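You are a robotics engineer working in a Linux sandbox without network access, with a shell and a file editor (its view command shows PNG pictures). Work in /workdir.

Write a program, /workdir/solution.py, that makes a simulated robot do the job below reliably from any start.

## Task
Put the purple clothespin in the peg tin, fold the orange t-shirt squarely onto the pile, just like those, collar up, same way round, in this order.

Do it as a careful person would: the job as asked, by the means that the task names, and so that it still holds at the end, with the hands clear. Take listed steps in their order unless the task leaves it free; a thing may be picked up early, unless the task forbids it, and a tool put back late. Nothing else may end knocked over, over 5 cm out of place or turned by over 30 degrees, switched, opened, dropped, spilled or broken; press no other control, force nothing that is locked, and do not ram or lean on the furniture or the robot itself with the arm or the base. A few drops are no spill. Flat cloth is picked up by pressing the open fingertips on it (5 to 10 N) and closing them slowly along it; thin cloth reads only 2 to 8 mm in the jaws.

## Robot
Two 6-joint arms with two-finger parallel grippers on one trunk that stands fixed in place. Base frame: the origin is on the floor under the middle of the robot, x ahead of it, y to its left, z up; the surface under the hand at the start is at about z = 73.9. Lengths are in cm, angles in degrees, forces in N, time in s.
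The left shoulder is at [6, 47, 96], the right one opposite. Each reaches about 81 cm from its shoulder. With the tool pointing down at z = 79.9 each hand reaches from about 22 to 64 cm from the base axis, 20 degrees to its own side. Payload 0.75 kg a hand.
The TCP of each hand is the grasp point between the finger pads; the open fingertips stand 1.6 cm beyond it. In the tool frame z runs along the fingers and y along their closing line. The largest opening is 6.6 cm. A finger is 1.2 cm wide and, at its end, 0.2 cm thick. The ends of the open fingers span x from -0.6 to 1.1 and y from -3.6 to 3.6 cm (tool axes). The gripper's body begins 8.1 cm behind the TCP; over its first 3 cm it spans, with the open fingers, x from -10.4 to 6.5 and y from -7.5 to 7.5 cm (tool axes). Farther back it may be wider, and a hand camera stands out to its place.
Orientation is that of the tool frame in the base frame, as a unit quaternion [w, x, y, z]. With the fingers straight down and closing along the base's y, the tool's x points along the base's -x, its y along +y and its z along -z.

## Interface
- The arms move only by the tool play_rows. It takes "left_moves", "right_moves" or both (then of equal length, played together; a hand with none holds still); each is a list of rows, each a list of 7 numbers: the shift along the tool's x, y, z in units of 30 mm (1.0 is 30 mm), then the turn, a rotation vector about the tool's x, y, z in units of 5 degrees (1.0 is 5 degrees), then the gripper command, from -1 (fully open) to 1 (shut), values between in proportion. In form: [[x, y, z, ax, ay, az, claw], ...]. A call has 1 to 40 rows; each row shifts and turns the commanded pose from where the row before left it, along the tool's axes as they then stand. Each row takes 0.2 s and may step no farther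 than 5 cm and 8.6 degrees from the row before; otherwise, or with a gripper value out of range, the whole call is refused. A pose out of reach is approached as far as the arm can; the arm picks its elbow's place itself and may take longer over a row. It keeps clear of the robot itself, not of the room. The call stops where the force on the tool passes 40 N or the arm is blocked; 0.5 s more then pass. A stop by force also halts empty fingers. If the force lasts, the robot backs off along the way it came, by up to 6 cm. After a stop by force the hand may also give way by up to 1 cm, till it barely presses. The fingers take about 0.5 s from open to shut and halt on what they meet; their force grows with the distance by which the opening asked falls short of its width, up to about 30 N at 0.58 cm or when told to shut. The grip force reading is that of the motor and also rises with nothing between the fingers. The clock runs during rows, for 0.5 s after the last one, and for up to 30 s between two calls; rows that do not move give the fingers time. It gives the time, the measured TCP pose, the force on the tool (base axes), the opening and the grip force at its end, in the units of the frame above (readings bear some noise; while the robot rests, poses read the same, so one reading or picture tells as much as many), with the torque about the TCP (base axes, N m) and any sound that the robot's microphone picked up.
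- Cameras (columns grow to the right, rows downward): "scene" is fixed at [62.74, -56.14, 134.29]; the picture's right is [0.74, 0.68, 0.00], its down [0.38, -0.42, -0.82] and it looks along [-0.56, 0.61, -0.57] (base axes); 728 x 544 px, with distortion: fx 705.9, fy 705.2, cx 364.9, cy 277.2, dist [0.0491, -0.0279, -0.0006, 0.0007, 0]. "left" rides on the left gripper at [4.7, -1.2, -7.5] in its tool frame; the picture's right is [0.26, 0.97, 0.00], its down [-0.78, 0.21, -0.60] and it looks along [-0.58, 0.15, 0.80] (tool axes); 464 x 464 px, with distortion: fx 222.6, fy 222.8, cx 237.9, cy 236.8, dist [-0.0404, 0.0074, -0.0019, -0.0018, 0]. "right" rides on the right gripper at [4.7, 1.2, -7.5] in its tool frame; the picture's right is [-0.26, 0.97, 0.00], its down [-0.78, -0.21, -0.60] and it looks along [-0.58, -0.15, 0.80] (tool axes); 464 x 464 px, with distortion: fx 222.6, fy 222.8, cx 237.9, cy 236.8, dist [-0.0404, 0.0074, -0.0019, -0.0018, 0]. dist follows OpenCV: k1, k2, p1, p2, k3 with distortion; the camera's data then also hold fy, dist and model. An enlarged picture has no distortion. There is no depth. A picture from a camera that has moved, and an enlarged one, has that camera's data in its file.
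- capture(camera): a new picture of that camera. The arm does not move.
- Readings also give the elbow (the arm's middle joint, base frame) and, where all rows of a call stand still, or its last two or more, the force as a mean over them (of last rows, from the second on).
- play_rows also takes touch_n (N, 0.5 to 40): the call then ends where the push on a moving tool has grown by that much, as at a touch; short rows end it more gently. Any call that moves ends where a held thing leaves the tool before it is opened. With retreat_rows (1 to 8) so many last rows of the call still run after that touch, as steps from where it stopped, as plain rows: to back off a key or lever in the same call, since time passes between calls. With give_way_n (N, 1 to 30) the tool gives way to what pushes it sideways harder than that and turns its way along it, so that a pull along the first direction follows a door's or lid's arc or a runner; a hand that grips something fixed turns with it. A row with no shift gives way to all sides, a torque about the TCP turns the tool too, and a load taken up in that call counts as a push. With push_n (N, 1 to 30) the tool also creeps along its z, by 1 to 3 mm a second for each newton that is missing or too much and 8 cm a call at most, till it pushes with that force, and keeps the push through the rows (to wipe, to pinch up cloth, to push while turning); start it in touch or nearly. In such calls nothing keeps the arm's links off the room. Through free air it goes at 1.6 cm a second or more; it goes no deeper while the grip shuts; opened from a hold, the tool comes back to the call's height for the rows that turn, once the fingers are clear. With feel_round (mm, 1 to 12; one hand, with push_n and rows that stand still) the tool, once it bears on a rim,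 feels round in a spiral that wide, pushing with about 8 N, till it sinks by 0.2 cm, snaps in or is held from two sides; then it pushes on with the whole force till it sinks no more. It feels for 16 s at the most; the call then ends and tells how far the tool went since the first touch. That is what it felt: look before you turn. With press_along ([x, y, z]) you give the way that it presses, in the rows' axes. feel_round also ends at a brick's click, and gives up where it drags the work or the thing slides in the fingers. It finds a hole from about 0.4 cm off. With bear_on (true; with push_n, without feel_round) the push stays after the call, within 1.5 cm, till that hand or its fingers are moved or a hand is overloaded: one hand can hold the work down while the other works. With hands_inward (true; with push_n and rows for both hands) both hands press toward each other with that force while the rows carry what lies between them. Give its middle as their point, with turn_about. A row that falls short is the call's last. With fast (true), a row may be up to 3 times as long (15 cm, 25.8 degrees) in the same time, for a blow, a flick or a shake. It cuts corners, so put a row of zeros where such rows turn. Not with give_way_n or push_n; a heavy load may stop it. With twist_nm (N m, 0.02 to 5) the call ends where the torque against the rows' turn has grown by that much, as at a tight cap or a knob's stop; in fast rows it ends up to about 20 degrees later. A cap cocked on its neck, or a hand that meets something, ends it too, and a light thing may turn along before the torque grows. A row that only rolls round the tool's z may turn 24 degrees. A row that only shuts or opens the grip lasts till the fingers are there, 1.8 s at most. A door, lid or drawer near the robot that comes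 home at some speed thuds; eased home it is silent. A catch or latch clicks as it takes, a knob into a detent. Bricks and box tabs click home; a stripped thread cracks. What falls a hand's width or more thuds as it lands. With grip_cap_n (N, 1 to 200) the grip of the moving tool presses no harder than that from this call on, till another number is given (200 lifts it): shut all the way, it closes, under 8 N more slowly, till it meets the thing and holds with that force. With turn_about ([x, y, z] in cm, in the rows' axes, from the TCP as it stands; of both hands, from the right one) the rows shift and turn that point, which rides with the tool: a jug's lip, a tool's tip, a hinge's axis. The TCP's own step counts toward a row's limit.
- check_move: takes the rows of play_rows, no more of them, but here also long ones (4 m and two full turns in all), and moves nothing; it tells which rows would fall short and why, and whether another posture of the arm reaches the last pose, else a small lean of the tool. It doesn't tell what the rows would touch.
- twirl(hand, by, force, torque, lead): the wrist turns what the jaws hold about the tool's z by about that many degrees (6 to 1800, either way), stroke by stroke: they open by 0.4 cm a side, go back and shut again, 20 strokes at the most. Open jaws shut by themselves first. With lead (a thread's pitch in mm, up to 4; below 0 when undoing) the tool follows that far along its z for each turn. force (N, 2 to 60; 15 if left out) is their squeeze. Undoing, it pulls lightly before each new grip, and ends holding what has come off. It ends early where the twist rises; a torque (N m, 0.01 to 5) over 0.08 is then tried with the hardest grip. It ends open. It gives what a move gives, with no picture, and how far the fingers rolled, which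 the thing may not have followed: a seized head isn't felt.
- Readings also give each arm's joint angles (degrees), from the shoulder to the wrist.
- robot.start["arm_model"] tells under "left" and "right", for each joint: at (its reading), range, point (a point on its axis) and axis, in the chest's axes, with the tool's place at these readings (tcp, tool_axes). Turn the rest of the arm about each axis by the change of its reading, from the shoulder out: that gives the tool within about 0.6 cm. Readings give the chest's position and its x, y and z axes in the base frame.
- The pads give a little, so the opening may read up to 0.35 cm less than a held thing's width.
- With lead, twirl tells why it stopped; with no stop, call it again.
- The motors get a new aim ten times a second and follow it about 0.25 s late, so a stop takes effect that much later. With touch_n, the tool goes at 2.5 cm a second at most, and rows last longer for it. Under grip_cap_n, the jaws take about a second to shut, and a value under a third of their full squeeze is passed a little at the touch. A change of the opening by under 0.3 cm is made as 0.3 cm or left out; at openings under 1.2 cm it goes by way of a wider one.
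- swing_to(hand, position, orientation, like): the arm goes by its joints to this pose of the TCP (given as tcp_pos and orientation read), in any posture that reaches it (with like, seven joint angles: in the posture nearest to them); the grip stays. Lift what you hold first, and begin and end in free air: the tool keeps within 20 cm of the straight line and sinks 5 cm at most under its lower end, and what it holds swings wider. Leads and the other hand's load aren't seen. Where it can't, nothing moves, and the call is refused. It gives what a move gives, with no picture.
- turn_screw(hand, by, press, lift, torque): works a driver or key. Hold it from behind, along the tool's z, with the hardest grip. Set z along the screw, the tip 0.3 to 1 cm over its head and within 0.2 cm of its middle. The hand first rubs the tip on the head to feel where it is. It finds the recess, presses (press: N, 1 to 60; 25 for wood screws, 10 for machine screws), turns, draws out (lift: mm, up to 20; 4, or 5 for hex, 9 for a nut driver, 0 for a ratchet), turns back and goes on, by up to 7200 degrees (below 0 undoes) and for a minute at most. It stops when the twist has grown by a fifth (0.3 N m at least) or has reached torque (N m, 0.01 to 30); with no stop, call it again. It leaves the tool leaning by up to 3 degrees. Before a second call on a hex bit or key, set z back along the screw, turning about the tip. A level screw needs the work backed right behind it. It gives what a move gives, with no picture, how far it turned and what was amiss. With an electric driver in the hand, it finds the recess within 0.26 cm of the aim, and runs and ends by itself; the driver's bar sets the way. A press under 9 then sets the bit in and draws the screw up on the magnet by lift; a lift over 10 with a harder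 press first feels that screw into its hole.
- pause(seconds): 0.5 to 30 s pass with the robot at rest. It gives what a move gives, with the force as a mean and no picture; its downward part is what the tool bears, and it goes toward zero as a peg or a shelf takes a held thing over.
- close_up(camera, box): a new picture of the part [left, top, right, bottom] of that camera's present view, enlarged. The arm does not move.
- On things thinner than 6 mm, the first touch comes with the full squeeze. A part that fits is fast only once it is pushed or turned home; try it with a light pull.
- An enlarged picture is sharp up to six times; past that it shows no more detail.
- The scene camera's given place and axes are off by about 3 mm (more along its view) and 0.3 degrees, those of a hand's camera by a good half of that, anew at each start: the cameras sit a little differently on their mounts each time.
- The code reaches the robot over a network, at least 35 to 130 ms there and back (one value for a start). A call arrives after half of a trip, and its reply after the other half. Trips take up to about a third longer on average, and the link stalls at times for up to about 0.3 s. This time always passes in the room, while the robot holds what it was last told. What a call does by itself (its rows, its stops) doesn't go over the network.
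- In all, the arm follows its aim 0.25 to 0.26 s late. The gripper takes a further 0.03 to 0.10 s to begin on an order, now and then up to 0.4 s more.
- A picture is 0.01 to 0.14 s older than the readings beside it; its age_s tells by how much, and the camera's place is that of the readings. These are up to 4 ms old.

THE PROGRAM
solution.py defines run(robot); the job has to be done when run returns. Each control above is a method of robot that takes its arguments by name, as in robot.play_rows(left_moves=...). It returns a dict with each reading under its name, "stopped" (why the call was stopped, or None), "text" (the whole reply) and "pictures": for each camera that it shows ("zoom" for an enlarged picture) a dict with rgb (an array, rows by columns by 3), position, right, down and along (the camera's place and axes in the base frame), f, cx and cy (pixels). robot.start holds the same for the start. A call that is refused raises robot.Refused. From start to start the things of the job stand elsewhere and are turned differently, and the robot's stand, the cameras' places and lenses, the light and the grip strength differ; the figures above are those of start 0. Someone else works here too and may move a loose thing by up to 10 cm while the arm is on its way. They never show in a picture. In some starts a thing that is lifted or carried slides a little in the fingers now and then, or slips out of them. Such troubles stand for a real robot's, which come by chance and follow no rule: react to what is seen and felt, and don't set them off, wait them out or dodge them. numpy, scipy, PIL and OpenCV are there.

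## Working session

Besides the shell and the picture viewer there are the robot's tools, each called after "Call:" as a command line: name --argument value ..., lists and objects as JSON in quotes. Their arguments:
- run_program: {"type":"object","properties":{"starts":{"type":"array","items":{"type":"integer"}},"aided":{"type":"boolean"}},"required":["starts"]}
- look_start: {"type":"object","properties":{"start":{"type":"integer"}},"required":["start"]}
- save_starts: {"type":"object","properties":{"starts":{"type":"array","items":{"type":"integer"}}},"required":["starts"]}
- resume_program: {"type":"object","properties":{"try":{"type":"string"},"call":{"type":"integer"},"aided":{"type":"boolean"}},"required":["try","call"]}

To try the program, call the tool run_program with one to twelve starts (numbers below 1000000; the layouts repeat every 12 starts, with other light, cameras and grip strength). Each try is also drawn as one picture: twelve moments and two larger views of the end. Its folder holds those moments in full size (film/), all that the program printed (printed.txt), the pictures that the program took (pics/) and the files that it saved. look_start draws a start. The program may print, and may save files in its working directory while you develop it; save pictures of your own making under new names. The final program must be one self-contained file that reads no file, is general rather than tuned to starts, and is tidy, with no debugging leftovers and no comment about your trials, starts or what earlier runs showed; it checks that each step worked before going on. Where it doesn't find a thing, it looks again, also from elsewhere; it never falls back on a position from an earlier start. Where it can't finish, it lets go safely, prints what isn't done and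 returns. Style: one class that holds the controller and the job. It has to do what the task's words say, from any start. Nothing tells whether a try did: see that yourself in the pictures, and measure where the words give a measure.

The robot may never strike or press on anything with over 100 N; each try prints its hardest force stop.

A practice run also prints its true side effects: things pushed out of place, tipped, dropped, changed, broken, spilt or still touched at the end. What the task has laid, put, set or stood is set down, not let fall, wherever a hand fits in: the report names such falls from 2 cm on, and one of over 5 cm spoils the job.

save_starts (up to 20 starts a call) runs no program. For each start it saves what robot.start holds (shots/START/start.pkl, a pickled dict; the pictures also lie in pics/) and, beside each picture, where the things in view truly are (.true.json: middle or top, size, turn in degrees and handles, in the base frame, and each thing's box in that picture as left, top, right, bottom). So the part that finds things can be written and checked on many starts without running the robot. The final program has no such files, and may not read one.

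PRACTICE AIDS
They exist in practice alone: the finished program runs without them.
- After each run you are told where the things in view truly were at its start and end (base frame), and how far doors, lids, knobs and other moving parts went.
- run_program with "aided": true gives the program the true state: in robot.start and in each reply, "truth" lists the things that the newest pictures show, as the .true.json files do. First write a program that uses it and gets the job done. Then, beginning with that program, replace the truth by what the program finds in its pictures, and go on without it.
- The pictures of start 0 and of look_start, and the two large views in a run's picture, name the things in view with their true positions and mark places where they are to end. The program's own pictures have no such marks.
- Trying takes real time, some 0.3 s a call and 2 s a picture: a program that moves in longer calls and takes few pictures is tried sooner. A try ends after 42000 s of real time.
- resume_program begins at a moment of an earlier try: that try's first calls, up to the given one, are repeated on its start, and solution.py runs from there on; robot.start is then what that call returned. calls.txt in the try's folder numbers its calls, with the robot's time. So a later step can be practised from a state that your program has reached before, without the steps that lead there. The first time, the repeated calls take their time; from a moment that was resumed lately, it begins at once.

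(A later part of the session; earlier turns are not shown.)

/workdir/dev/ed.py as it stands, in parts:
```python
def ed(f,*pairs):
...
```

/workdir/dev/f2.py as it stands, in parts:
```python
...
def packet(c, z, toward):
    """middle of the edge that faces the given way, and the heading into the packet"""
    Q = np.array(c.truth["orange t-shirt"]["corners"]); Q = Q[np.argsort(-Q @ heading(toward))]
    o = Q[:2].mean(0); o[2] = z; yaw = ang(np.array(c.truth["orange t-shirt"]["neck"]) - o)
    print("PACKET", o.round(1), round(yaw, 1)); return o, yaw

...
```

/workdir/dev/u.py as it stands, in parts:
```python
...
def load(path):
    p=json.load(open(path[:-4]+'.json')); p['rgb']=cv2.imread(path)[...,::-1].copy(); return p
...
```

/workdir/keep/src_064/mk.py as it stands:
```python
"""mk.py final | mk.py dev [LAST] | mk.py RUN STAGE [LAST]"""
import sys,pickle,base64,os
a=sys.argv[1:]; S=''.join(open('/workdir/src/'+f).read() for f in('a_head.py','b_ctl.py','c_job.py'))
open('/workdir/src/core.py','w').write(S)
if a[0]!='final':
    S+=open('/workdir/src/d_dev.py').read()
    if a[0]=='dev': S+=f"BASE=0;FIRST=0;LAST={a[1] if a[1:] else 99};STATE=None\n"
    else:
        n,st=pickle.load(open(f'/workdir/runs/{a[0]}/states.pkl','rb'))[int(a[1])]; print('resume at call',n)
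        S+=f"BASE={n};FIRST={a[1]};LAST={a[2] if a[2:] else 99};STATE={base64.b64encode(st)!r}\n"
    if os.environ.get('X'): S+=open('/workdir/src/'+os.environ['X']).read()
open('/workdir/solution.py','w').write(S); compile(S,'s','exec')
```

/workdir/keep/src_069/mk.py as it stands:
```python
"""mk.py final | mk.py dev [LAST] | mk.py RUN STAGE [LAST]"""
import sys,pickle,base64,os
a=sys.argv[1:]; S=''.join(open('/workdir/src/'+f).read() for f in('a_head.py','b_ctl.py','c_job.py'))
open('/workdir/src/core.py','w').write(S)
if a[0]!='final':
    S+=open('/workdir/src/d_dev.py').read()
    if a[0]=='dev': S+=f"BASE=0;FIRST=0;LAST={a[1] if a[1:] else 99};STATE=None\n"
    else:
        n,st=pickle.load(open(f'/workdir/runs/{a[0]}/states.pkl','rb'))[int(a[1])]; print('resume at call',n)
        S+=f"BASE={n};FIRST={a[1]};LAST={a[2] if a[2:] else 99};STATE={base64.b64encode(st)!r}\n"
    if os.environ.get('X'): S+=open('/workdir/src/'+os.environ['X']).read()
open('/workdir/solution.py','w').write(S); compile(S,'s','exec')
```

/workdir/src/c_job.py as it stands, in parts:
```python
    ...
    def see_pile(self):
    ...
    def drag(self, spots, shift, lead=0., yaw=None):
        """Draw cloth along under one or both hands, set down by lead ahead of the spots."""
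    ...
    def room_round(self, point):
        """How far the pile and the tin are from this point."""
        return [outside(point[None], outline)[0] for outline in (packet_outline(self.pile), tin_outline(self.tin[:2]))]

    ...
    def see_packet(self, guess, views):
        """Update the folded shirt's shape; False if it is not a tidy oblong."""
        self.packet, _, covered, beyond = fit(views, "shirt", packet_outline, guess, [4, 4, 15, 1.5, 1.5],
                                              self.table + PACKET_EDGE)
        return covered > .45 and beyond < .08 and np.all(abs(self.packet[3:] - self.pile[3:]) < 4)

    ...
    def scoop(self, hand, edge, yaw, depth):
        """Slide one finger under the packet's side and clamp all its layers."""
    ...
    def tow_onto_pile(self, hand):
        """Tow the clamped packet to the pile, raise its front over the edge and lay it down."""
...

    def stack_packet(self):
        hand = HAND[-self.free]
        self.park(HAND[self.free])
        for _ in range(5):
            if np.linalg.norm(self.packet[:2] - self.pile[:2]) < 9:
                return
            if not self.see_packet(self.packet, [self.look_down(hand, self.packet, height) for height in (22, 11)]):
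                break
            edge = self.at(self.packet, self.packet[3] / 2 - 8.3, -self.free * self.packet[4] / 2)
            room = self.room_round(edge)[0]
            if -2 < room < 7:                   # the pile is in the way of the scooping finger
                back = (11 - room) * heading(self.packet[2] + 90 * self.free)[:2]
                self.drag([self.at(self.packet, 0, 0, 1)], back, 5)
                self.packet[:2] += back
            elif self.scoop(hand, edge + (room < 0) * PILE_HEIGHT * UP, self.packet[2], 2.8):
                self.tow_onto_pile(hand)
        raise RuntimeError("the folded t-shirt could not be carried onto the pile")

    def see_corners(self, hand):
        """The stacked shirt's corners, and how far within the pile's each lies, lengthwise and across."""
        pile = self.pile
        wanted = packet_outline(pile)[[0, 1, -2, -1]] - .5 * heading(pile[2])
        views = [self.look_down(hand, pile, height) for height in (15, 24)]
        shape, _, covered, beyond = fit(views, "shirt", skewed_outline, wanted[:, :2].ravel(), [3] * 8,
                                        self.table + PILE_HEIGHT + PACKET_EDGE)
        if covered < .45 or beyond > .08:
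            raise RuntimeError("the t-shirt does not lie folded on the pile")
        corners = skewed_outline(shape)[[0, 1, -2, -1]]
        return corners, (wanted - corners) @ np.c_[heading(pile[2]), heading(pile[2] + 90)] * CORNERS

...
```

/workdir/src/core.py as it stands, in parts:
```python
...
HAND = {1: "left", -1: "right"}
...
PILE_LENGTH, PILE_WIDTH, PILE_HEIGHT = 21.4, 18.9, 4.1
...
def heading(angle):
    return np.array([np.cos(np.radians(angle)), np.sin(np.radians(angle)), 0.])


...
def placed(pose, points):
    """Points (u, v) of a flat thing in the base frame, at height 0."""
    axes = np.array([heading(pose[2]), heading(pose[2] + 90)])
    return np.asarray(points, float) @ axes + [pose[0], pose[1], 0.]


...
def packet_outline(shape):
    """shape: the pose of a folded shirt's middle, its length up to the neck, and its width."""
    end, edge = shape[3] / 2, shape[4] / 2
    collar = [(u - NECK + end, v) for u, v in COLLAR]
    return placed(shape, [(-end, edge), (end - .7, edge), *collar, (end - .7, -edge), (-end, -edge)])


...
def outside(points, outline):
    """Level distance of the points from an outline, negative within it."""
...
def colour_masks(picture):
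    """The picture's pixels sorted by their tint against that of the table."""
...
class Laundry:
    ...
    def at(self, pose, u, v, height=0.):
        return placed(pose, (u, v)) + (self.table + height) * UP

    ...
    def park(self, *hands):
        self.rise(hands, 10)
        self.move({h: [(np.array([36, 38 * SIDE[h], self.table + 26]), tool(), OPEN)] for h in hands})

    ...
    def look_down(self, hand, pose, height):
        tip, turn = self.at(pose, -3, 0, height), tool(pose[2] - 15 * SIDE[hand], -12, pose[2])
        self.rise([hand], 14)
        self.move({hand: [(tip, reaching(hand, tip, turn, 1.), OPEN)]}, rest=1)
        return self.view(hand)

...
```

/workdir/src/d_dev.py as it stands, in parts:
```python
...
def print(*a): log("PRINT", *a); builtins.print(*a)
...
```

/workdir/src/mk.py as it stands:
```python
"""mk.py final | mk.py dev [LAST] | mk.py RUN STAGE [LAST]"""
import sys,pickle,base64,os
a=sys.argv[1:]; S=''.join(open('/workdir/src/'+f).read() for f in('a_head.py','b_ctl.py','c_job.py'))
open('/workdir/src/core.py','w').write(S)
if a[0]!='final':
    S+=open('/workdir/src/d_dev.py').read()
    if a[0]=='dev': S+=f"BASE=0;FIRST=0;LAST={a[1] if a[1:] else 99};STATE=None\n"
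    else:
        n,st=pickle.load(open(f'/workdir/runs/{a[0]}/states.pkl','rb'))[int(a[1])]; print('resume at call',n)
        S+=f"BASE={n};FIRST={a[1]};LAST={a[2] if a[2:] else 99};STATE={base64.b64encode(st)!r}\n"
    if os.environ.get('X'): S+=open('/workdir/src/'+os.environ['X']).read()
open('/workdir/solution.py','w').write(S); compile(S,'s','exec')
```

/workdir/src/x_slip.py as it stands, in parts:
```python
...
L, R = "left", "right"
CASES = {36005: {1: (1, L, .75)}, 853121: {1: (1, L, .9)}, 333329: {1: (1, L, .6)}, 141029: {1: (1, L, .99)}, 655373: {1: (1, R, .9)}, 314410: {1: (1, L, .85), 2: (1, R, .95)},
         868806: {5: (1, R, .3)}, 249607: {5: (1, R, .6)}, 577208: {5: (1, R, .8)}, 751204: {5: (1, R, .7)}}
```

```bash
cd /workdir/dev; cat > /tmp/e.py <<'EOF'
from ed import ed
ed('c_job.py', ('    def stack_packet(self):', '    def see_corners(self, hand):'), '''    def stack_packet(self):
        hand = HAND[-self.free]
        self.park(HAND[self.free])
        for _ in range(6):
            tidy = self.see_packet(self.packet, [self.look_down(hand, self.packet, height) for height in (22, 11)])
            edge = self.at(self.packet, self.packet[3] / 2 - 8.3, -self.free * self.packet[4] / 2)
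            room = self.room_round(edge)[0]
            if room < 7:                        # the pile is in the way of the scooping finger
                back = (13 - room) * heading(self.packet[2] + 90 * self.free)[:2]
                self.drag([self.at(self.packet, 0, 0, PILE_HEIGHT)], back, 6)
                self.packet[:2] += back
                self.see_pile()
            elif not tidy:
                break
            elif self.scoop(hand, edge, self.packet[2], 2.8):
                self.tow_onto_pile(hand)
                if np.linalg.norm(self.packet[:2] - self.pile[:2]) < 4:
                    return
        raise RuntimeError("the folded t-shirt could not be carried onto the pile")

''')
EOF
cat ed.py; PYTHONPATH=. python3 /tmp/e.py; grep -n -A26 "def stack_packet" ../src/c_job.py; grep -h "carry<tow_onto" ../runs/069*/log.txt | cut -c1-160 | head -20
```

```text
def ed(f,*pairs):
    p='/workdir/src/'+f; s=open(p).read()
    for a,b in zip(pairs[::2],pairs[1::2]):
        if isinstance(a,tuple):
            i=s.index(a[0]); j=s.index(a[1],i+1); s=s[:i]+b+s[j:]
        else:
            assert s.count(a)==1,(s.count(a),a); s=s.replace(a,b)
    open(p,'w').write(s)
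386:    def stack_packet(self):
387-        hand = HAND[-self.free]
388-        self.park(HAND[self.free])
389-        for _ in range(6):
390-            tidy = self.see_packet(self.packet, [self.look_down(hand, self.packet, height) for height in (22, 11)])
391-            edge = self.at(self.packet, self.packet[3] / 2 - 8.3, -self.free * self.packet[4] / 2)
392-            room = self.room_round(edge)[0]
393-            if room < 7:                        # the pile is in the way of the scooping finger
394-                back = (13 - room) * heading(self.packet[2] + 90 * self.free)[:2]
395-                self.drag([self.at(self.packet, 0, 0, PILE_HEIGHT)], back, 6)
396-                self.packet[:2] += back
397-                self.see_pile()
398-            elif not tidy:
399-                break
400-            elif self.scoop(hand, edge, self.packet[2], 2.8):
401-                self.tow_onto_pile(hand)
402-                if np.linalg.norm(self.packet[:2] - self.pile[:2]) < 4:
403-                    return
404-        raise RuntimeError("the folded t-shirt could not be carried onto the pile")
405-
406-    def see_corners(self, hand):
407-        """The stacked shirt's corners, and how far within the pile's each lies, lengthwise and across."""
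408-        pile = self.pile
409-        wanted = packet_outline(pile)[[0, 1, -2, -1]] - .5 * heading(pile[2])
410-        views = [self.look_down(hand, pile, height) for height in (15, 24)]
411-        shape, _, covered, beyond = fit(views, "shirt", skewed_outline, wanted[:, :2].ravel(), [3] * 8,
412-                                        self.table + PILE_HEIGHT + PACKET_EDGE)
232 carry<tow_onto_pile t=299.3 | r [ 59.3 -32. 80.5] d=[0.4 0.6 0.8] l=4 F=[1 1 1] g=0.89/32
187 carry<tow_onto_pile t=229.7 | r [ 50. -25. 77.8] d=[-0.5 -0.3 -1.3] l=4 F=[ 0 1 -2] g=0.9/32
188 carry<tow_onto_pile t=233.0 | r [ 50.1 -29. 83.6] d=[-0.4 -0.2 -0.3] l=4 F=[ 0 0 -1] g=0.0/26
189 carry<tow_onto_pile scene t=
211 carry<tow_onto_pile t=267.3 | r [ 51.4 -46.3 80.9] d=[0.8 0.7 0.4] l=4 F=[1 1 1] g=0.9/34
235 carry<tow_onto_pile t=304.8 | r [ 59.8 -36.1 80.4] d=[-0.1 1.5 -0.3] l=6 F=[-1 2 7] g=0.77/20
220 carry<tow_onto_pile t=292.5 | r [ 59.8 -32.7 79.7] d=[0.4 0.9 0.3] l=4 F=[0 1 1] g=0.68/22
235 carry<tow_onto_pile t=306.9 | r [ 59.3 -32.6 81.2] d=[0.4 0.8 0.5] l=4 F=[0 1 2] g=0.78/18
202 carry<tow_onto_pile t=262.8 | r [ 56.6 -30.9 85.2] d=[-0.2 0.1 -1.4] l=4 F=[ 4 1 -1] g=0.92/32
203 carry<tow_onto_pile t=266.1 | r [ 56.4 -35.2 90.7] d=[-0.4 -0.1 -0.6] l=4 F=[-1 -1 -3] g=0.0/24
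204 carry<tow_onto_pile scene t=
227 carry<tow_onto_pile t=302.9 | r [ 59.1 -32. 80.7] d=[0.4 0.6 0.5] l=4 F=[0 2 2] g=0.72/22
186 carry<tow_onto_pile t=226.3 | r [ 49.5 -32.5 85.1] d=[-0.1 0.8 -0.8] l=4 F=[ 2 2 -2] g=0.75/16
187 carry<tow_onto_pile t=229.6 | r [ 49.1 -37. 90.3] d=[-0.5 0.4 -0.9] l=4 F=[ 1 1 -1] g=0.0/15
188 carry<tow_onto_pile scene t=
237 carry<tow_onto_pile t=300.7 | r [ 52.4 -47.9 79.8] d=[0.3 0.8 0.6] l=3 F=[-2 1 2] g=0.82/21
234 carry<tow_onto_pile t=306.6 | r [ 58.7 -33.1 79.7] d=[0.1 0.5 0.7] l=4 F=[0 0 1] g=0.8/30
193 carry<tow_onto_pile t=244.4 | r [ 41.8 -15.4 76.9] d=[-0.4 0.2 -0.7] l=20 F=[ 1 2 -1] g=0.78/18
194 carry<tow_onto_pile t=247.8 | r [ 41.7 -20.4 82.1] d=[-0.5 -0.3 -0.8] l=20 F=[ 0 0 -1] g=0.0/20
195 carry<tow_onto_pile scene t=
```

```bash
cd /workdir; python3 src/mk.py final; cat > /tmp/c.py <<'EOF'
import pickle,glob,sys,numpy as np
sys.path.insert(0,'/workdir/src')
from core import *
D=[];Rm=[]
for f in sorted(glob.glob('/workdir/runs/0[56]*/states.pkl')):
    S=pickle.load(open(f,'rb'))
    if 6 in S:
        s=pickle.loads(S[6][1]); D.append((round(float(np.linalg.norm(s['packet'][:2]-s['pile'][:2])),1),f.split('/')[-2]))
    if 5 in S:
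        s=pickle.loads(S[5][1]); p=s['packet']; e=placed(p,(p[3]/2-8.3,-s['free']*p[4]/2))
        try: Rm.append((round(float(outside(e[None],packet_outline(s['pile']))[0]),1),f.split('/')[-2]))
        except Exception as x: pass
print(len(D),sorted(D)[-10:]); print(len(Rm),sorted(Rm)[:10])
EOF
python3 /tmp/c.py
```

```text
60 [(1.2, '056_start655373'), (1.2, '057_start654320'), (1.3, '051_start2411'), (1.3, '055_start333329'), (1.3, '056_start480010'), (1.3, '058_start654320'), (1.4, '056_start786438'), (1.4, '069_start314410'), (5.4, '069_start577208'), (7.2, '067_start577208')]
60 [(20.5, '069_start141029'), (21.5, '069_start853121'), (22.0, '069_start36005'), (23.0, '069_start333329'), (23.0, '069_start655373'), (23.6, '063_start141029'), (24.0, '051_start2405'), (24.5, '056_start655373'), (25.2, '063_start774065'), (25.4, '055_start333329')]
```

```bash
cd /workdir; python3 - <<'EOF'
import re
s=open('src/x_slip.py').read()
s=s[:s.index('CASES = {')]+'CASES = {n: {5: (1, R, s)} for n, s in zip((120000, 120001, 120002, 120003, 120004, 120005, 120006, 120007), (.65, .7, .75, .8, .85, .9, .95, .78))}\n'
open('src/x_slip.py','w').write(s)
EOF
X=x_slip.py python3 src/mk.py dev; tail -3 solution.py
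```

```text
G = {}
L, R = "left", "right"
CASES = {n: {5: (1, R, s)} for n, s in zip((120000, 120001, 120002, 120003, 120004, 120005, 120006, 120007), (.65, .7, .75, .8, .85, .9, .95, .78))}
```

Call:
run_program --starts '[120000,120001,120002,120003,120004,120005,120006,120007]' --aided true

```text
start 120000: the program ran to its end; ended at 84 s after 69 calls; force stops 0; side effects: none; picture: runs/070_start120000/film.png
truly, at the start (base frame, cm): purple clothespin middle [25.2, 35.2, 74.8], turned -132.0 degrees; peg tin top [24.5, -24.8, 74.8], turned -178.0 degrees; orange t-shirt middle [44.4, 4.1, 74.6], its own corners (two of the hem, then the upper outer ends) [[22.8, -14.5, 74.5], [19.8, 18.6, 74.6], [53.5, 30.3, 74.6], [58.1, -19.9, 74.7]], the middle of its top edge [64.6, 6.0, 74.5], 100% lying open; clothespin jaw middle [24.6, 35.6, 74.8], turned to -0.0 degrees (shut 0.0, open 14.0); peg tin middle [24.5, -24.8, 76.3], turned -88.0 degrees
truly, at the end (base frame, cm): purple clothespin middle [24.2, -25.0, 75.2], turned 174.0 degrees; peg tin top [24.5, -24.8, 74.8], turned -178.0 degrees; orange t-shirt middle [44.2, 4.0, 74.6], its own corners (two of the hem, then the upper outer ends) [[22.7, -14.7, 74.5], [19.9, 18.5, 74.6], [53.3, 30.1, 74.6], [58.0, -19.9, 74.6]], the middle of its top edge [64.3, 5.8, 74.5], 100% lying open; peg tin middle [24.5, -24.8, 76.3], turned -88.0 degrees; clothespin jaw middle [24.2, -24.2, 75.2], turned to -0.0 degrees (shut 0.0, open 14.0); folded child t-shirt middle [48.1, -40.1, 77.5], turned -72.0 degrees; folded child t-shirt middle [47.9, -39.2, 75.3], turned -75.0 degrees; mending carton middle [56.0, 63.4, 80.3], turned -90.0 degrees
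truly, parts that move: clothespin jaw turns from 0 (shut) to 14 (open) degrees: -0 at the start, -0 to -0 on the way, -0 at the end
Stopped because the clothespin does not go into the tin. Not done: putting the clothespin in the tin; folding in the t-shirt's first side; folding in its second side; folding it in half; turning it the pile's way round; laying it on the pile; making it smooth and square there

start 120001: the program ran to its end; ended at 334 s after 246 calls; force stops 0; side effects: none; picture: runs/070_start120001/film.png
truly, at the start (base frame, cm): purple clothespin middle [29.1, 24.8, 74.0], turned 60.0 degrees; peg tin top [26.7, -49.7, 73.9], turned -179.0 degrees; orange t-shirt middle [46.8, -11.1, 73.7], its own corners (two of the hem, then the upper outer ends) [[22.4, -25.9, 73.7], [24.9, 7.3, 73.7], [60.1, 13.3, 73.8], [56.4, -37.1, 73.8]], the middle of its top edge [67.0, -12.6, 73.7], 100% lying open; peg tin middle [26.7, -49.7, 75.5], turned -89.0 degrees; folded child t-shirt middle [50.0, -51.2, 76.6], turned -111.0 degrees; folded child t-shirt middle [49.9, -50.8, 74.5], turned -113.0 degrees; clothespin jaw middle [29.9, 24.5, 74.0], turned to -0.0 degrees (shut 0.0, open 14.0)
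truly, at the end (base frame, cm): purple clothespin middle [26.9, -49.4, 74.4], turned -180.0 degrees; orange t-shirt middle [50.1, -51.1, 78.9], its own corners (two of the hem, then the upper outer ends) [[57.2, -53.3, 78.5], [56.0, -55.5, 78.7], [56.5, -48.9, 78.8], [54.9, -57.6, 79.5]], the middle of its top edge [60.7, -54.9, 77.7], 28% lying open; folded child t-shirt middle [50.0, -51.2, 76.6], turned -111.0 degrees; folded child t-shirt middle [49.9, -50.8, 74.5], turned -113.0 degrees; peg tin middle [26.7, -49.7, 75.5], turned -89.0 degrees; clothespin jaw middle [26.8, -48.6, 74.4], turned to -0.0 degrees (shut 0.0, open 14.0); mending carton middle [69.3, 44.4, 79.5], turned -99.0 degrees; rag carton middle [59.8, -83.2, 79.5], turned -89.0 degrees
truly, parts that move: clothespin jaw turns from 0 (shut) to 14 (open) degrees: -0 at the start, -0 to -0 on the way, -0 at the end

start 120002: the program ran to its end; ended at 264 s after 207 calls; force stops 0; side effects: none; picture: runs/070_start120002/film.png
truly, at the start (base frame, cm): purple clothespin middle [38.0, 25.7, 75.2], turned -161.0 degrees; peg tin top [33.8, -42.2, 75.2], turned 170.0 degrees; orange t-shirt middle [47.2, -10.3, 75.0], its own corners (two of the hem, then the upper outer ends) [[22.8, -25.1, 74.9], [25.5, 8.1, 74.9], [60.6, 13.9, 75.0], [56.6, -36.4, 75.0]], the middle of its top edge [67.4, -12.0, 74.9], 100% lying open; peg tin middle [33.8, -42.2, 76.7], turned -100.0 degrees; clothespin jaw middle [37.7, 26.4, 75.2], turned to -0.0 degrees (shut 0.0, open 14.0); folded child t-shirt middle [55.9, -51.4, 77.8], turned -122.0 degrees; folded child t-shirt middle [55.8, -50.5, 75.7], turned -125.0 degrees
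truly, at the end (base frame, cm): purple clothespin middle [33.7, -42.2, 75.6], turned -180.0 degrees; orange t-shirt middle [62.2, -39.6, 77.3], its own corners (two of the hem, then the upper outer ends) [[67.1, -44.4, 77.8], [67.4, -42.4, 78.7], [66.3, -41.8, 75.1], [68.9, -36.9, 76.4]], the middle of its top edge [73.0, -43.8, 76.0], 18% lying open; folded child t-shirt middle [55.9, -51.4, 77.8], turned -122.0 degrees; folded child t-shirt middle [55.8, -50.5, 75.7], turned -125.0 degrees; peg tin middle [33.8, -42.2, 76.7], turned -100.0 degrees; mending carton middle [71.9, 45.9, 80.7], turned -100.0 degrees
truly, parts that move: clothespin jaw turns from 0 (shut) to 14 (open) degrees: -0 at the start, -0 to -0 on the way, -0 at the end
Stopped because the folded t-shirt could not be carried onto the pile. Not done: laying it on the pile; making it smooth and square there

start 120003: the program ran to its end; ended at 307 s after 233 calls; force stops 0; side effects: none; picture: runs/070_start120003/film.png
truly, at the start (base frame, cm): purple clothespin middle [31.1, 38.0, 74.0], turned 16.0 degrees; peg tin top [30.7, -22.7, 73.9], turned 176.0 degrees; orange t-shirt middle [48.1, 8.2, 73.7], its own corners (two of the hem, then the upper outer ends) [[25.9, -9.7, 73.7], [24.0, 23.5, 73.7], [58.1, 34.1, 73.8], [61.0, -16.3, 73.8]], the middle of its top edge [68.3, 9.4, 73.7], 100% lying open; clothespin jaw middle [31.4, 37.2, 74.0], turned to -0.0 degrees (shut 0.0, open 14.0); peg tin middle [30.7, -22.7, 75.5], turned -94.0 degrees; mending carton middle [63.2, 66.2, 79.5], turned -92.0 degrees; folded child t-shirt middle [56.1, -36.2, 76.6], turned -74.0 degrees; folded child t-shirt middle [56.0, -35.3, 74.5], turned -76.0 degrees
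truly, at the end (base frame, cm): purple clothespin middle [30.4, -22.4, 74.4], turned -1.0 degrees; peg tin top [30.7, -22.7, 73.9], turned 176.0 degrees; orange t-shirt middle [56.0, -35.1, 78.9], its own corners (two of the hem, then the upper outer ends) [[59.7, -30.0, 78.6], [60.7, -31.7, 78.5], [59.6, -28.8, 78.7], [63.2, -40.0, 78.5]], the middle of its top edge [68.0, -32.6, 76.4], 29% lying open; folded child t-shirt middle [56.1, -36.2, 76.6], turned -74.0 degrees; folded child t-shirt middle [56.0, -35.3, 74.5], turned -76.0 degrees; rag carton middle [70.5, -61.6, 79.5], turned -82.0 degrees; peg tin middle [30.7, -22.7, 75.5], turned -94.0 degrees; clothespin jaw middle [30.5, -23.2, 74.4], turned to -0.0 degrees (shut 0.0, open 14.0)
truly, parts that move: clothespin jaw turns from 0 (shut) to 14 (open) degrees: -0 at the start, -0 to -0 on the way, -0 at the end

start 120004: the program ran to its end; ended at 313 s after 238 calls; force stops 0; side effects: none; picture: runs/070_start120004/film.png
truly, at the start (base frame, cm): purple clothespin middle [37.2, 35.0, 73.5], turned -107.0 degrees; peg tin top [27.3, -31.2, 73.4], turned -174.0 degrees; orange t-shirt middle [44.5, -4.1, 73.2], its own corners (two of the hem, then the upper outer ends) [[21.8, -21.5, 73.2], [20.7, 11.7, 73.2], [55.1, 21.4, 73.3], [56.7, -29.0, 73.3]], the middle of its top edge [64.7, -3.5, 73.2], 100% lying open; peg tin middle [27.3, -31.2, 75.0], turned -84.0 degrees; clothespin jaw middle [36.4, 35.2, 73.5], turned to -0.0 degrees (shut 0.0, open 14.0); folded child t-shirt middle [49.1, -44.4, 76.1], turned -74.0 degrees; folded child t-shirt middle [49.0, -43.4, 74.0], turned -77.0 degrees
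truly, at the end (base frame, cm): purple clothespin middle [27.2, -31.3, 73.9], turned -4.0 degrees; peg tin top [27.3, -31.2, 73.4], turned -174.0 degrees; orange t-shirt middle [47.7, -43.0, 78.0], its own corners (two of the hem, then the upper outer ends) [[54.3, -37.2, 78.2], [55.2, -42.4, 77.9], [48.5, -39.8, 77.9], [53.5, -42.8, 79.2]], the middle of its top edge [59.0, -40.3, 77.3], 28% lying open; folded child t-shirt middle [49.9, -46.3, 76.1], turned -64.0 degrees; folded child t-shirt middle [49.6, -46.1, 74.0], turned -67.0 degrees; clothespin jaw middle [27.2, -32.1, 73.9], turned to -0.0 degrees (shut 0.0, open 14.0); peg tin middle [27.3, -31.2, 75.0], turned -84.0 degrees; mending carton middle [62.5, 55.8, 79.0], turned -93.0 degrees; rag carton middle [66.7, -72.2, 79.0], turned -83.0 degrees
truly, parts that move: clothespin jaw turns from 0 (shut) to 14 (open) degrees: -0 at the start, -0 to 0.9 on the way, -0 at the end

start 120005: the program ran to its end; ended at 305 s after 244 calls; force stops 0; side effects: none; picture: runs/070_start120005/film.png
truly, at the start (base frame, cm): purple clothespin middle [26.3, 36.7, 74.0], turned -52.0 degrees; peg tin top [33.4, -22.3, 73.9], turned -174.0 degrees; orange t-shirt middle [49.7, 8.4, 73.7], its own corners (two of the hem, then the upper outer ends) [[28.3, -10.5, 73.7], [25.0, 22.7, 73.7], [58.6, 34.6, 73.8], [63.6, -15.6, 73.8]], the middle of its top edge [69.8, 10.4, 73.7], 100% lying open; clothespin jaw middle [25.8, 36.1, 74.0], turned to -0.0 degrees (shut 0.0, open 14.0); peg tin middle [33.4, -22.3, 75.5], turned -84.0 degrees; mending carton middle [63.7, 68.8, 79.5], turned -90.0 degrees
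truly, at the end (base frame, cm): purple clothespin middle [33.0, -22.0, 74.4], turned 0.0 degrees; peg tin top [33.4, -22.3, 73.9], turned -174.0 degrees; orange t-shirt middle [55.2, -26.5, 78.9], its own corners (two of the hem, then the upper outer ends) [[61.5, -22.8, 78.6], [61.0, -26.5, 78.6], [60.0, -20.6, 78.8], [61.5, -31.7, 79.3]], the middle of its top edge [67.1, -25.5, 77.9], 28% lying open; folded child t-shirt middle [56.6, -28.1, 76.6], turned -86.0 degrees; folded child t-shirt middle [56.4, -27.9, 74.5], turned -89.0 degrees; peg tin middle [33.4, -22.3, 75.5], turned -84.0 degrees; clothespin jaw middle [33.1, -22.8, 74.4], turned to -0.0 degrees (shut 0.0, open 14.0); rag carton middle [76.1, -58.6, 79.5], turned -79.0 degrees
truly, parts that move: clothespin jaw turns from 0 (shut) to 14 (open) degrees: -0 at the start, -0 to -0 on the way, -0 at the end

start 120006: the program ran to its end; ended at 275 s after 206 calls; force stops 0; side effects: none; picture: runs/070_start120006/film.png
truly, at the start (base frame, cm): purple clothespin middle [44.2, 34.0, 74.3], turned -143.0 degrees; peg tin top [24.6, -33.2, 74.2], turned 168.0 degrees; orange t-shirt middle [45.9, 3.0, 74.0], its own corners (two of the hem, then the upper outer ends) [[23.6, -14.9, 74.0], [21.8, 18.4, 74.0], [56.0, 28.8, 74.1], [58.7, -21.6, 74.1]], the middle of its top edge [66.1, 4.1, 74.0], 100% lying open; clothespin jaw middle [43.6, 34.6, 74.3], turned to -0.0 degrees (shut 0.0, open 14.0); peg tin middle [24.6, -33.2, 75.8], turned -102.0 degrees; folded child t-shirt middle [53.0, -40.2, 76.9], turned -66.0 degrees
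truly, at the end (base frame, cm): purple clothespin middle [24.3, -33.1, 74.7], turned -177.0 degrees; peg tin top [24.6, -33.2, 74.2], turned 168.0 degrees; orange t-shirt middle [52.7, -40.3, 79.2], its own corners (two of the hem, then the upper outer ends) [[57.8, -33.1, 78.7], [60.0, -40.5, 79.1], [54.7, -33.2, 79.3], [59.4, -41.7, 80.2]], the middle of its top edge [63.4, -35.9, 78.1], 28% lying open; folded child t-shirt middle [53.0, -40.2, 76.9], turned -66.0 degrees; folded child t-shirt middle [52.7, -40.0, 74.8], turned -68.0 degrees; rag carton middle [62.4, -66.2, 79.8], turned -84.0 degrees; peg tin middle [24.6, -33.2, 75.8], turned -102.0 degrees; clothespin jaw middle [24.2, -32.3, 74.7], turned to -0.0 degrees (shut 0.0, open 14.0); mending carton middle [61.0, 61.7, 79.8], turned -94.0 degrees
truly, parts that move: clothespin jaw turns from 0 (shut) to 14 (open) degrees: -0 at the start, -0 to -0 on the way, -0 at the end

start 120007: the program ran to its end; ended at 264 s after 214 calls; force stops 0; side effects: none; picture: runs/070_start120007/film.png
truly, at the start (base frame, cm): purple clothespin middle [34.4, 32.4, 75.2], turned 114.0 degrees; peg tin top [26.0, -37.4, 75.1], turned 167.0 degrees; orange t-shirt middle [43.0, 0.4, 74.9], its own corners (two of the hem, then the upper outer ends) [[19.7, -16.0, 74.9], [20.0, 17.3, 74.9], [54.8, 25.5, 75.0], [54.2, -25.0, 75.0]], the middle of its top edge [63.3, 0.2, 74.8], 100% lying open; clothespin jaw middle [35.1, 32.8, 75.2], turned to -0.0 degrees (shut 0.0, open 14.0); peg tin middle [26.0, -37.4, 76.7], turned -103.0 degrees; folded child t-shirt middle [48.7, -42.5, 77.8], turned -93.0 degrees; folded child t-shirt middle [48.5, -42.4, 75.7], turned -95.0 degrees
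truly, at the end (base frame, cm): orange t-shirt middle [48.6, -35.8, 79.0], its own corners (two of the hem, then the upper outer ends) [[56.1, -31.6, 78.1], [54.9, -38.7, 80.2], [51.7, -33.5, 79.2], [53.8, -37.6, 81.7]], the middle of its top edge [60.1, -35.0, 78.1], 27% lying open; folded child t-shirt middle [48.7, -42.5, 77.8], turned -93.0 degrees; folded child t-shirt middle [48.5, -42.4, 75.7], turned -95.0 degrees; peg tin middle [26.1, -37.4, 76.7], turned -103.0 degrees; rag carton middle [63.3, -71.2, 80.7], turned -85.0 degrees; mending carton middle [63.0, 56.8, 80.7], turned -95.0 degrees
truly, parts that move: clothespin jaw turns from 0 (shut) to 14 (open) degrees: -0 at the start, -0 to -0 on the way, -0 at the end
Stopped because the pile cannot be made out. Not done: laying it on the pile; making it smooth and square there
```

```bash
cd /workdir; grep -v "TRUE orange" runs/070_start120000/log.txt | cut -c1-190
```

```text
STAGE 0 put_peg_away call 0 table 73.9 squint w=0
1 find<put_peg_away scene t=
TRUE purple clothespin [25.2, 35.2, 74.8] -132.0
TRUE peg tin [24.5, -24.8, 76.3] -88.0
2 find<put_peg_away left t=
3 find<put_peg_away right t=
4 find<put_peg_away scene t=
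5 find<put_peg_away left t=
6 find<put_peg_away right t=
7 park<put_peg_away t=3.8 | r [ 35.9 -37.8 99.7] d=[-0.1 0.2 -0.2] l=1 F=[2 0 1] g=6.59/0
TRUE folded child t-shirt [48.1, -40.1, 77.5] -72.0
TRUE folded child t-shirt [47.9, -39.2, 75.3] -75.0
8 pick_peg<put_peg_away t=5.8 | l [25.6 36.9 83.9] d=[ 0. -0.3 0. ] l=7 F=[ 2 -1 0] g=6.59/0
TRUE mending carton [56.0, 63.4, 80.3] -90.0
9 pick_peg<put_peg_away left t=
10 pick_peg<put_peg_away t=7.2 | l [25.3 36. 78.1] d=[ 0.4 -0.2 0.2] l=10 F=[1 1 1] g=6.59/0
11 pick_peg<put_peg_away left t=
12 pick_peg<put_peg_away t=8.7 | l [25.5 35.9 76.7] d=[ 0.5 -0.3 0.3] l=9 F=[0 0 1] g=4.21/0
13 settle<pick_peg t=9.6 | l [24.9 36.2 76.4] d=[ 0.4 -0.2 -0. ] l=10 F=[ 0 -2 -1] g=4.21/0
14 press<pick_peg t=11.2 | l [25. 36.2 76.1] d=[ 0.5 -0.3 -0.3] l=9 F=[0 0 2] g=4.21/0
15 press<pick_peg t=12.4 | l [25. 36.1 75.8] d=[ 0.5 -0.3 0.2] l=9 F=[-1 0 1] g=4.21/0
16 press<pick_peg t=13.7 | l [25. 36.1 75.5] d=[ 0.5 -0.3 0.2] l=9 F=[0 0 1] g=4.21/0
17 press<pick_peg t=14.9 | l [25. 36.1 75.2] d=[ 0.5 -0.3 0.2] l=9 F=[ 0 -1 2] g=4.21/0
18 press<pick_peg t=16.8 | l [25.1 36.1 74.7] d=[ 0.5 -0.3 -0. ] l=9 F=[0 2 6] g=4.16/0
19 ease_off<pick_peg t=17.6 | l [24.8 36.2 74.7] d=[ 0.3 -0.2 0. ] l=10 F=[ 1 -1 -2] g=4.21/0
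20 ease_off<pick_peg t=18.5 | l [24.8 36.2 75.1] d=[ 0.3 -0.2 0. ] l=10 F=[ 2 -1 -2] g=4.21/0
21 pick_peg<put_peg_away t=21.5 | l [24.7 36.3 75.1] d=[ 0.2 -0.1 0. ] l=10 F=[ 0 -1 1] g=1.24/15
TRUE purple clothespin [25.0, 35.4, 74.8] -131.0
22 rise<pick_peg t=22.7 | l [24.3 36.4 83.2] d=[-0.2 -0. -0.2] l=11 F=[ 0 0 -2] g=1.24/15
TRUE purple clothespin [24.6, 35.5, 83.1] -132.0
23 pass_peg_on<put_peg_away t=25.4 | l [36. 0.4 81.9] d=[-0. 0.4 0.3] l=0 F=[-2 3 0] g=1.24/15
TRUE purple clothespin [35.4, -0.7, 81.9] -178.0
24 pass_peg_on<put_peg_away t=27.0 | l [36.3 -0.1 76. ] d=[ 0.3 -0.1 0.4] l=1 F=[0 0 2] g=1.24/15
TRUE purple clothespin [35.7, -1.2, 76.1] -178.0
25 settle<pass_peg_on t=27.8 | l [36.2 0.1 75.6] d=[0.4 0.1 0.1] l=0 F=[1 0 1] g=1.24/15
TRUE purple clothespin [35.6, -1.0, 75.6] -178.0
26 pass_peg_on<put_peg_away t=29.3 | l [36.1 0.1 75.6] d=[0.4 0. 0.1] l=0 F=[0 0 0] g=2.83/0
TRUE purple clothespin [35.6, -1.0, 75.2] -177.0
27 rise<park t=30.5 | l [35.7 0.6 82.6] d=[-0. 0.6 -1.8] l=2 F=[ 1 0 -2] g=2.83/0
28 park<pass_peg_on t=33.4 | l [ 36.2 37.9 101.1] d=[ 0.2 -0.1 0.6] l=1 F=[1 0 0] g=6.59/0
29 pick_peg<put_peg_away t=36.4 | r [36. -0.1 84.4] d=[-0. -0.1 -0. ] l=0 F=[-3 -4 0] g=6.59/0
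30 pick_peg<put_peg_away right t=
31 pick_peg<put_peg_away t=37.8 | r [36.3 -1.2 79.1] d=[-0.1 0.3 0.7] l=1 F=[0 0 0] g=6.59/0
32 pick_peg<put_peg_away right t=
33 pick_peg<put_peg_away t=38.8 | r [36.3 -1.3 77.1] d=[0.1 0.1 0.2] l=1 F=[0 0 0] g=4.21/0
34 press<pick_peg t=40.5 | r [36.3 -1.3 75.5] d=[ 0.1 0.1 -1.5] l=0 F=[ 0 -1 0] g=4.21/0
35 press<pick_peg t=41.7 | r [36.3 -1.3 74.6] d=[ 0.1 0.1 -0.3] l=1 F=[0 0 1] g=4.21/0
36 press<pick_peg t=42.9 | r [36.4 -1.2 74.4] d=[0.2 0.2 0.3] l=1 F=[-1 -1 7] g=4.21/1
TRUE purple clothespin [35.7, -1.0, 75.2] -177.0
37 ease_off<pick_peg t=43.8 | r [36.4 -1.2 74.4] d=[0.2 0.2 0. ] l=1 F=[ 2 -1 6] g=4.19/0
38 ease_off<pick_peg t=44.6 | r [36.3 -1.2 74.4] d=[ 0.2 0.2 -0.3] l=1 F=[0 0 6] g=4.19/0
39 ease_off<pick_peg t=45.4 | r [36.3 -1.3 74.4] d=[ 0.1 0.1 -0.6] l=0 F=[1 2 5] g=4.19/0
TRUE purple clothespin [35.6, -1.0, 75.2] -177.0
40 ease_off<pick_peg t=46.3 | r [36.2 -1.5 74.3] d=[ 0. -0.1 -0.9] l=0 F=[2 1 3] g=4.19/0
TRUE purple clothespin [35.6, -1.1, 75.2] -177.0
41 ease_off<pick_peg t=47.1 | r [36.1 -1.5 74.3] d=[-0.1 -0.1 -0.9] l=0 F=[3 3 1] g=4.19/0
TRUE purple clothespin [35.5, -1.2, 75.2] -177.0
42 ease_off<pick_peg t=48.0 | r [36. -1.6 74.4] d=[-0.1 -0.2 -0.9] l=1 F=[2 3 0] g=4.19/0
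TRUE purple clothespin [35.5, -1.3, 75.2] -177.0
43 ease_off<pick_peg t=48.8 | r [36. -1.7 74.5] d=[-0.2 -0.3 -0.7] l=1 F=[ 3 4 -2] g=4.21/0
44 ease_off<pick_peg t=49.6 | r [36. -1.7 74.8] d=[-0.2 -0.3 -0.7] l=1 F=[ 2 3 -2] g=4.21/0
45 pick_peg<put_peg_away t=52.7 | r [36. -1.8 74.9] d=[-0.1 -0.4 -0.5] l=1 F=[ 2 3 -1] g=1.24/13
TRUE purple clothespin [35.5, -1.6, 75.2] -179.0
46 rise<pick_peg t=53.7 | r [35.7 -2.1 82.1] d=[-0.4 -0.7 -1.1] l=2 F=[ 0 0 -1] g=1.24/13
TRUE purple clothespin [35.2, -1.9, 82.5] -179.0
47 lay_peg_in_tin<put_peg_away t=56.1 | r [ 26.3 -27.5 84.6] d=[-0. 0.1 0.8] l=4 F=[ 2 1 -2] g=1.22/14
TRUE purple clothespin [25.8, -27.4, 84.7] 175.0
48 lay_peg_in_tin<put_peg_away right t=
FIT tin [ 24.4 -25.8] cov 0.78 out 0.00 guess [ 24.2 -25.1]
49 lay_peg_in_tin<put_peg_away t=57.6 | r [ 24.2 -26.2 84.2] d=[-0.2 -0.4 0.5] l=13 F=[-2 -1 1] g=1.22/13
TRUE purple clothespin [23.9, -26.0, 84.4] 174.0
50 lay_peg_in_tin<put_peg_away right t=
FIT tin [ 20.5 -25.4] cov 0.44 out 0.00 guess [ 23.3 -24.8]
51 lay_peg_in_tin<put_peg_away t=59.3 | r [ 20.3 -25.4 83.8] d=[-0.2 -0. 0.1] l=28 F=[-2 -1 1] g=1.22/14
TRUE purple clothespin [20.0, -25.3, 83.9] 175.0
52 lay_peg_in_tin<put_peg_away right t=
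FIT tin [ 24.5 -27.9] cov 0.28 out 0.00 guess [ 26.9 -26.3]
53 lay_peg_in_tin<put_peg_away t=60.8 | r [ 24.4 -27.6 83.6] d=[-0. 0.3 -0.1] l=13 F=[ 1 2 -2] g=1.22/13
TRUE purple clothespin [24.1, -27.5, 83.7] 175.0
54 lay_peg_in_tin<put_peg_away right t=
FIT tin [ 24.1 -25.3] cov 0.58 out 0.03 guess [ 23.2 -24.2]
55 lay_peg_in_tin<put_peg_away t=62.3 | r [ 23.9 -25.7 83.8] d=[-0.1 -0.4 0.1] l=15 F=[-1 -2 0] g=1.22/14
TRUE purple clothespin [23.6, -25.6, 84.0] 175.0
56 lay_peg_in_tin<put_peg_away right t=
FIT tin [ 20.1 -25.6] cov 0.42 out 0.03 guess [ 23.3 -25. ]
PRINT Stopped because the clothespin does not go into the tin. Not done: putting the clothespin in the tin; folding in the t-shirt's first side; folding in its second side; folding it in hal
57 press<give_up t=64.3 | r [ 24.2 -25.5 83. ] d=[ 0.3 0.2 -0.8] l=14 F=[ 0 -1 1] g=1.22/13
TRUE purple clothespin [23.9, -25.4, 83.1] 174.0
58 press<give_up t=65.5 | r [ 24.4 -25.4 82.6] d=[0.4 0.4 0.1] l=14 F=[0 1 1] g=1.22/13
TRUE purple clothespin [24.0, -25.2, 82.7] 174.0
59 press<give_up t=66.7 | r [ 24.4 -25.3 81.9] d=[ 0.5 0.4 -0.1] l=14 F=[1 0 1] g=1.22/13
TRUE purple clothespin [24.1, -25.2, 82.1] 174.0
60 press<give_up t=68.0 | r [ 24.4 -25.3 81.4] d=[ 0.5 0.4 -0. ] l=14 F=[1 0 0] g=1.22/13
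TRUE purple clothespin [24.1, -25.2, 81.5] 174.0
61 press<give_up t=69.8 | r [ 24.5 -25.3 80.2] d=[ 0.6 0.5 -0.7] l=14 F=[1 0 1] g=1.22/13
TRUE purple clothespin [24.2, -25.1, 80.4] 174.0
62 press<give_up t=71.7 | r [ 24.5 -25.2 79. ] d=[ 0.6 0.5 -0.7] l=14 F=[0 0 0] g=1.22/14
TRUE purple clothespin [24.2, -25.1, 79.2] 174.0
63 press<give_up t=73.5 | r [ 24.5 -25.2 78. ] d=[ 0.6 0.5 -0.6] l=14 F=[0 1 1] g=1.22/13
TRUE purple clothespin [24.2, -25.1, 78.1] 174.0
64 press<give_up t=75.3 | r [ 24.5 -25.2 76.9] d=[ 0.6 0.5 -0.5] l=14 F=[2 0 1] g=1.22/14
TRUE purple clothespin [24.3, -25.1, 77.0] 174.0
65 press<give_up t=77.2 | r [ 24.6 -25.2 75.9] d=[ 0.6 0.5 -0.6] l=14 F=[ 1 -1 1] g=1.22/13
TRUE purple clothespin [24.3, -25.1, 76.0] 174.0
66 press<give_up t=79.0 | r [ 24.4 -25.1 75.5] d=[0.5 0.6 0.1] l=14 F=[0 0 3] g=1.22/14
TRUE purple clothespin [24.2, -25.0, 75.5] 174.0
67 press<give_up t=80.9 | r [ 24.4 -25.2 75.2] d=[0.5 0.6 0.2] l=14 F=[-1 -1 7] g=1.22/13
TRUE purple clothespin [24.2, -25.0, 75.2] 174.0
68 give_up t=82.1 | r [ 24.3 -25.1 75. ] d=[0.4 0.6 0.4] l=14 F=[0 0 1] g=3.02/0
69 rise<give_up t=83.5 | r [ 23.6 -25.6 89.6] d=[-0.3 0.1 -0.7] l=16 F=[ 0 -1 -2] g=3.02/0
```

```bash
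cd /workdir; cat > dev/tin1.py <<'EOF'
import pickle,sys,numpy as np,cv2
sys.path.insert(0,'/workdir/src')
from core import *
R=pickle.load(open(f'/workdir/runs/{sys.argv[1]}/raw.pkl','rb'))
ims=[]
for k,d in R:
    if k=='fit' and d['thing']=='tin':
        for v in d['views']:
            v=dict(v); v['rgb']=cv2.imdecode(v['rgb'],1); v.update(colour_masks(v))
            a=v['rgb'][...,::-1].copy(); b=(a*.3).astype(np.uint8)
            b[v['tin']>0]=(0,255,0); b[v['plain']>0]=(200,200,200); b[v['dark']>0]=(255,0,0)
            ims.append(np.vstack([a,b]))
cv2.imwrite('/workdir/pics/a.png',cv2.resize(np.hstack(ims[:4]),None,fx=.8,fy=.8))
EOF
python3 dev/tin1.py 070_start120000
```

```text
(no output)
```

View /workdir/pics/a.png

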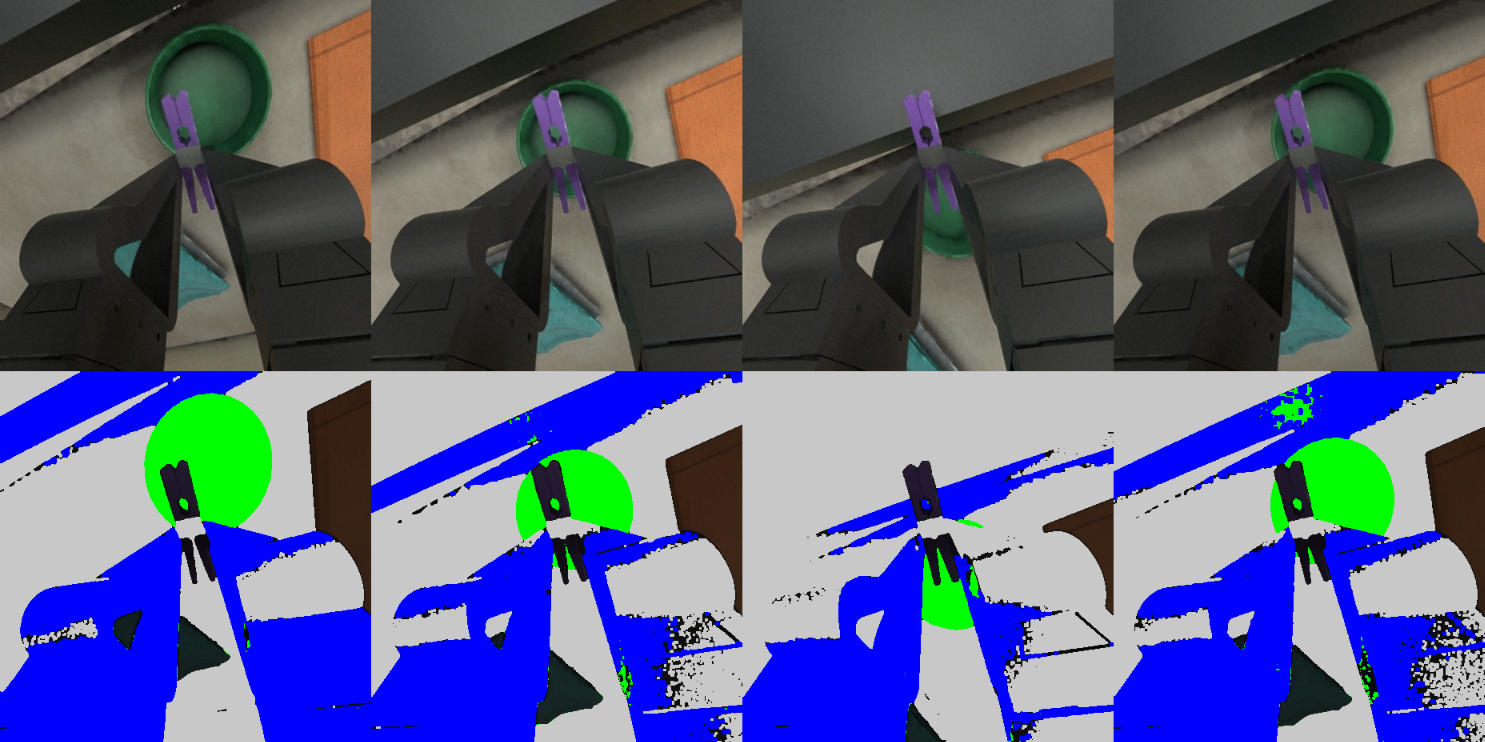

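```bash
cd /workdir; cat > dev/tin2.py <<'EOF'
import glob,re,numpy as np
rows=[]
for f in sorted(glob.glob('/workdir/runs/0[4567]*/log.txt')):
    t=None; last=''
    for l in open(f):
        m=re.match(r'TRUE peg tin \[([-\d.]+), ([-\d.]+)',l)
        if m: t=np.array(m.groups(),float)
        m=re.match(r'FIT tin \[ ?([-\d.]+) +([-\d.]+) ?\] cov ([\d.]+) out ([\d.]+) guess \[ ?([-\d.]+) +([-\d.]+)',l)
        if m and t is not None:
            a=np.array(m.groups(),float); rows.append((round(np.linalg.norm(a[:2]-t),1),f.split('/')[-2],(a[:2]-t).round(1),(a[4:]-t).round(1),a[2],last[:40]))
        if l[0].isdigit(): last=l
print(len(rows),np.percentile([r[0] for r in rows],[50,90,95]))
for r in sorted(rows,key=lambda r:-r[0])[:16]: print(*r)
EOF
python3 dev/tin2.py
```

```text
227 [0.7  1.1  1.17]
4.5 070_start120000 [-4.4 -0.8] [-1.2 -0.2] 0.42 56 lay_peg_in_tin<put_peg_away right t=

4.0 070_start120000 [-4.  -0.6] [-1.2  0. ] 0.44 50 lay_peg_in_tin<put_peg_away right t=

3.1 070_start120000 [ 0.  -3.1] [ 2.4 -1.5] 0.28 52 lay_peg_in_tin<put_peg_away right t=

1.3 067_start314410 [-1.   0.8] [-1.7  0.8] 0.78 48 lay_peg_in_tin<put_peg_away right t=

1.3 069_start314410 [-1.   0.8] [-1.7  0.7] 0.78 50 lay_peg_in_tin<put_peg_away right t=

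1.2 043_start1206 [-0.6  1. ] [-3.   2.6] 0.58 50 lay_peg_in_tin<put_peg_away right t=

1.2 047_start593007 [ 0.  -1.2] [ 0.2 -1.5] 0.89 60 put_peg_away right t=

1.2 047_start83406 [-1.   0.6] [-2.4  1.6] 0.47 51 lay_peg_in_tin<put_peg_away right t=

1.2 051_start1206 [-0.6  1. ] [-2.9  2.6] 0.56 49 lay_peg_in_tin<put_peg_away right t=

1.2 056_start480010 [-0.5  1.1] [-1.9  1.5] 0.67 49 lay_peg_in_tin<put_peg_away right t=

1.2 063_start444130 [-1.   0.7] [-2.1  0.2] 0.64 48 lay_peg_in_tin<put_peg_away right t=

1.2 066_start314410 [-1.   0.7] [-1.7  0.7] 0.78 48 lay_peg_in_tin<put_peg_away right t=

1.1 043_start1207 [-0.7  0.8] [-3.   2.1] 0.69 52 lay_peg_in_tin<put_peg_away right t=

1.1 043_start1208 [-0.7 -0.8] [-1.2  0.1] 0.72 52 lay_peg_in_tin<put_peg_away right t=

1.1 043_start1208 [-0.6 -0.9] [-0.3 -1.3] 0.86 61 put_peg_away right t=

1.1 047_start39610 [-0.9  0.7] [-1.6  1.3] 0.75 48 lay_peg_in_tin<put_peg_away right t=
```

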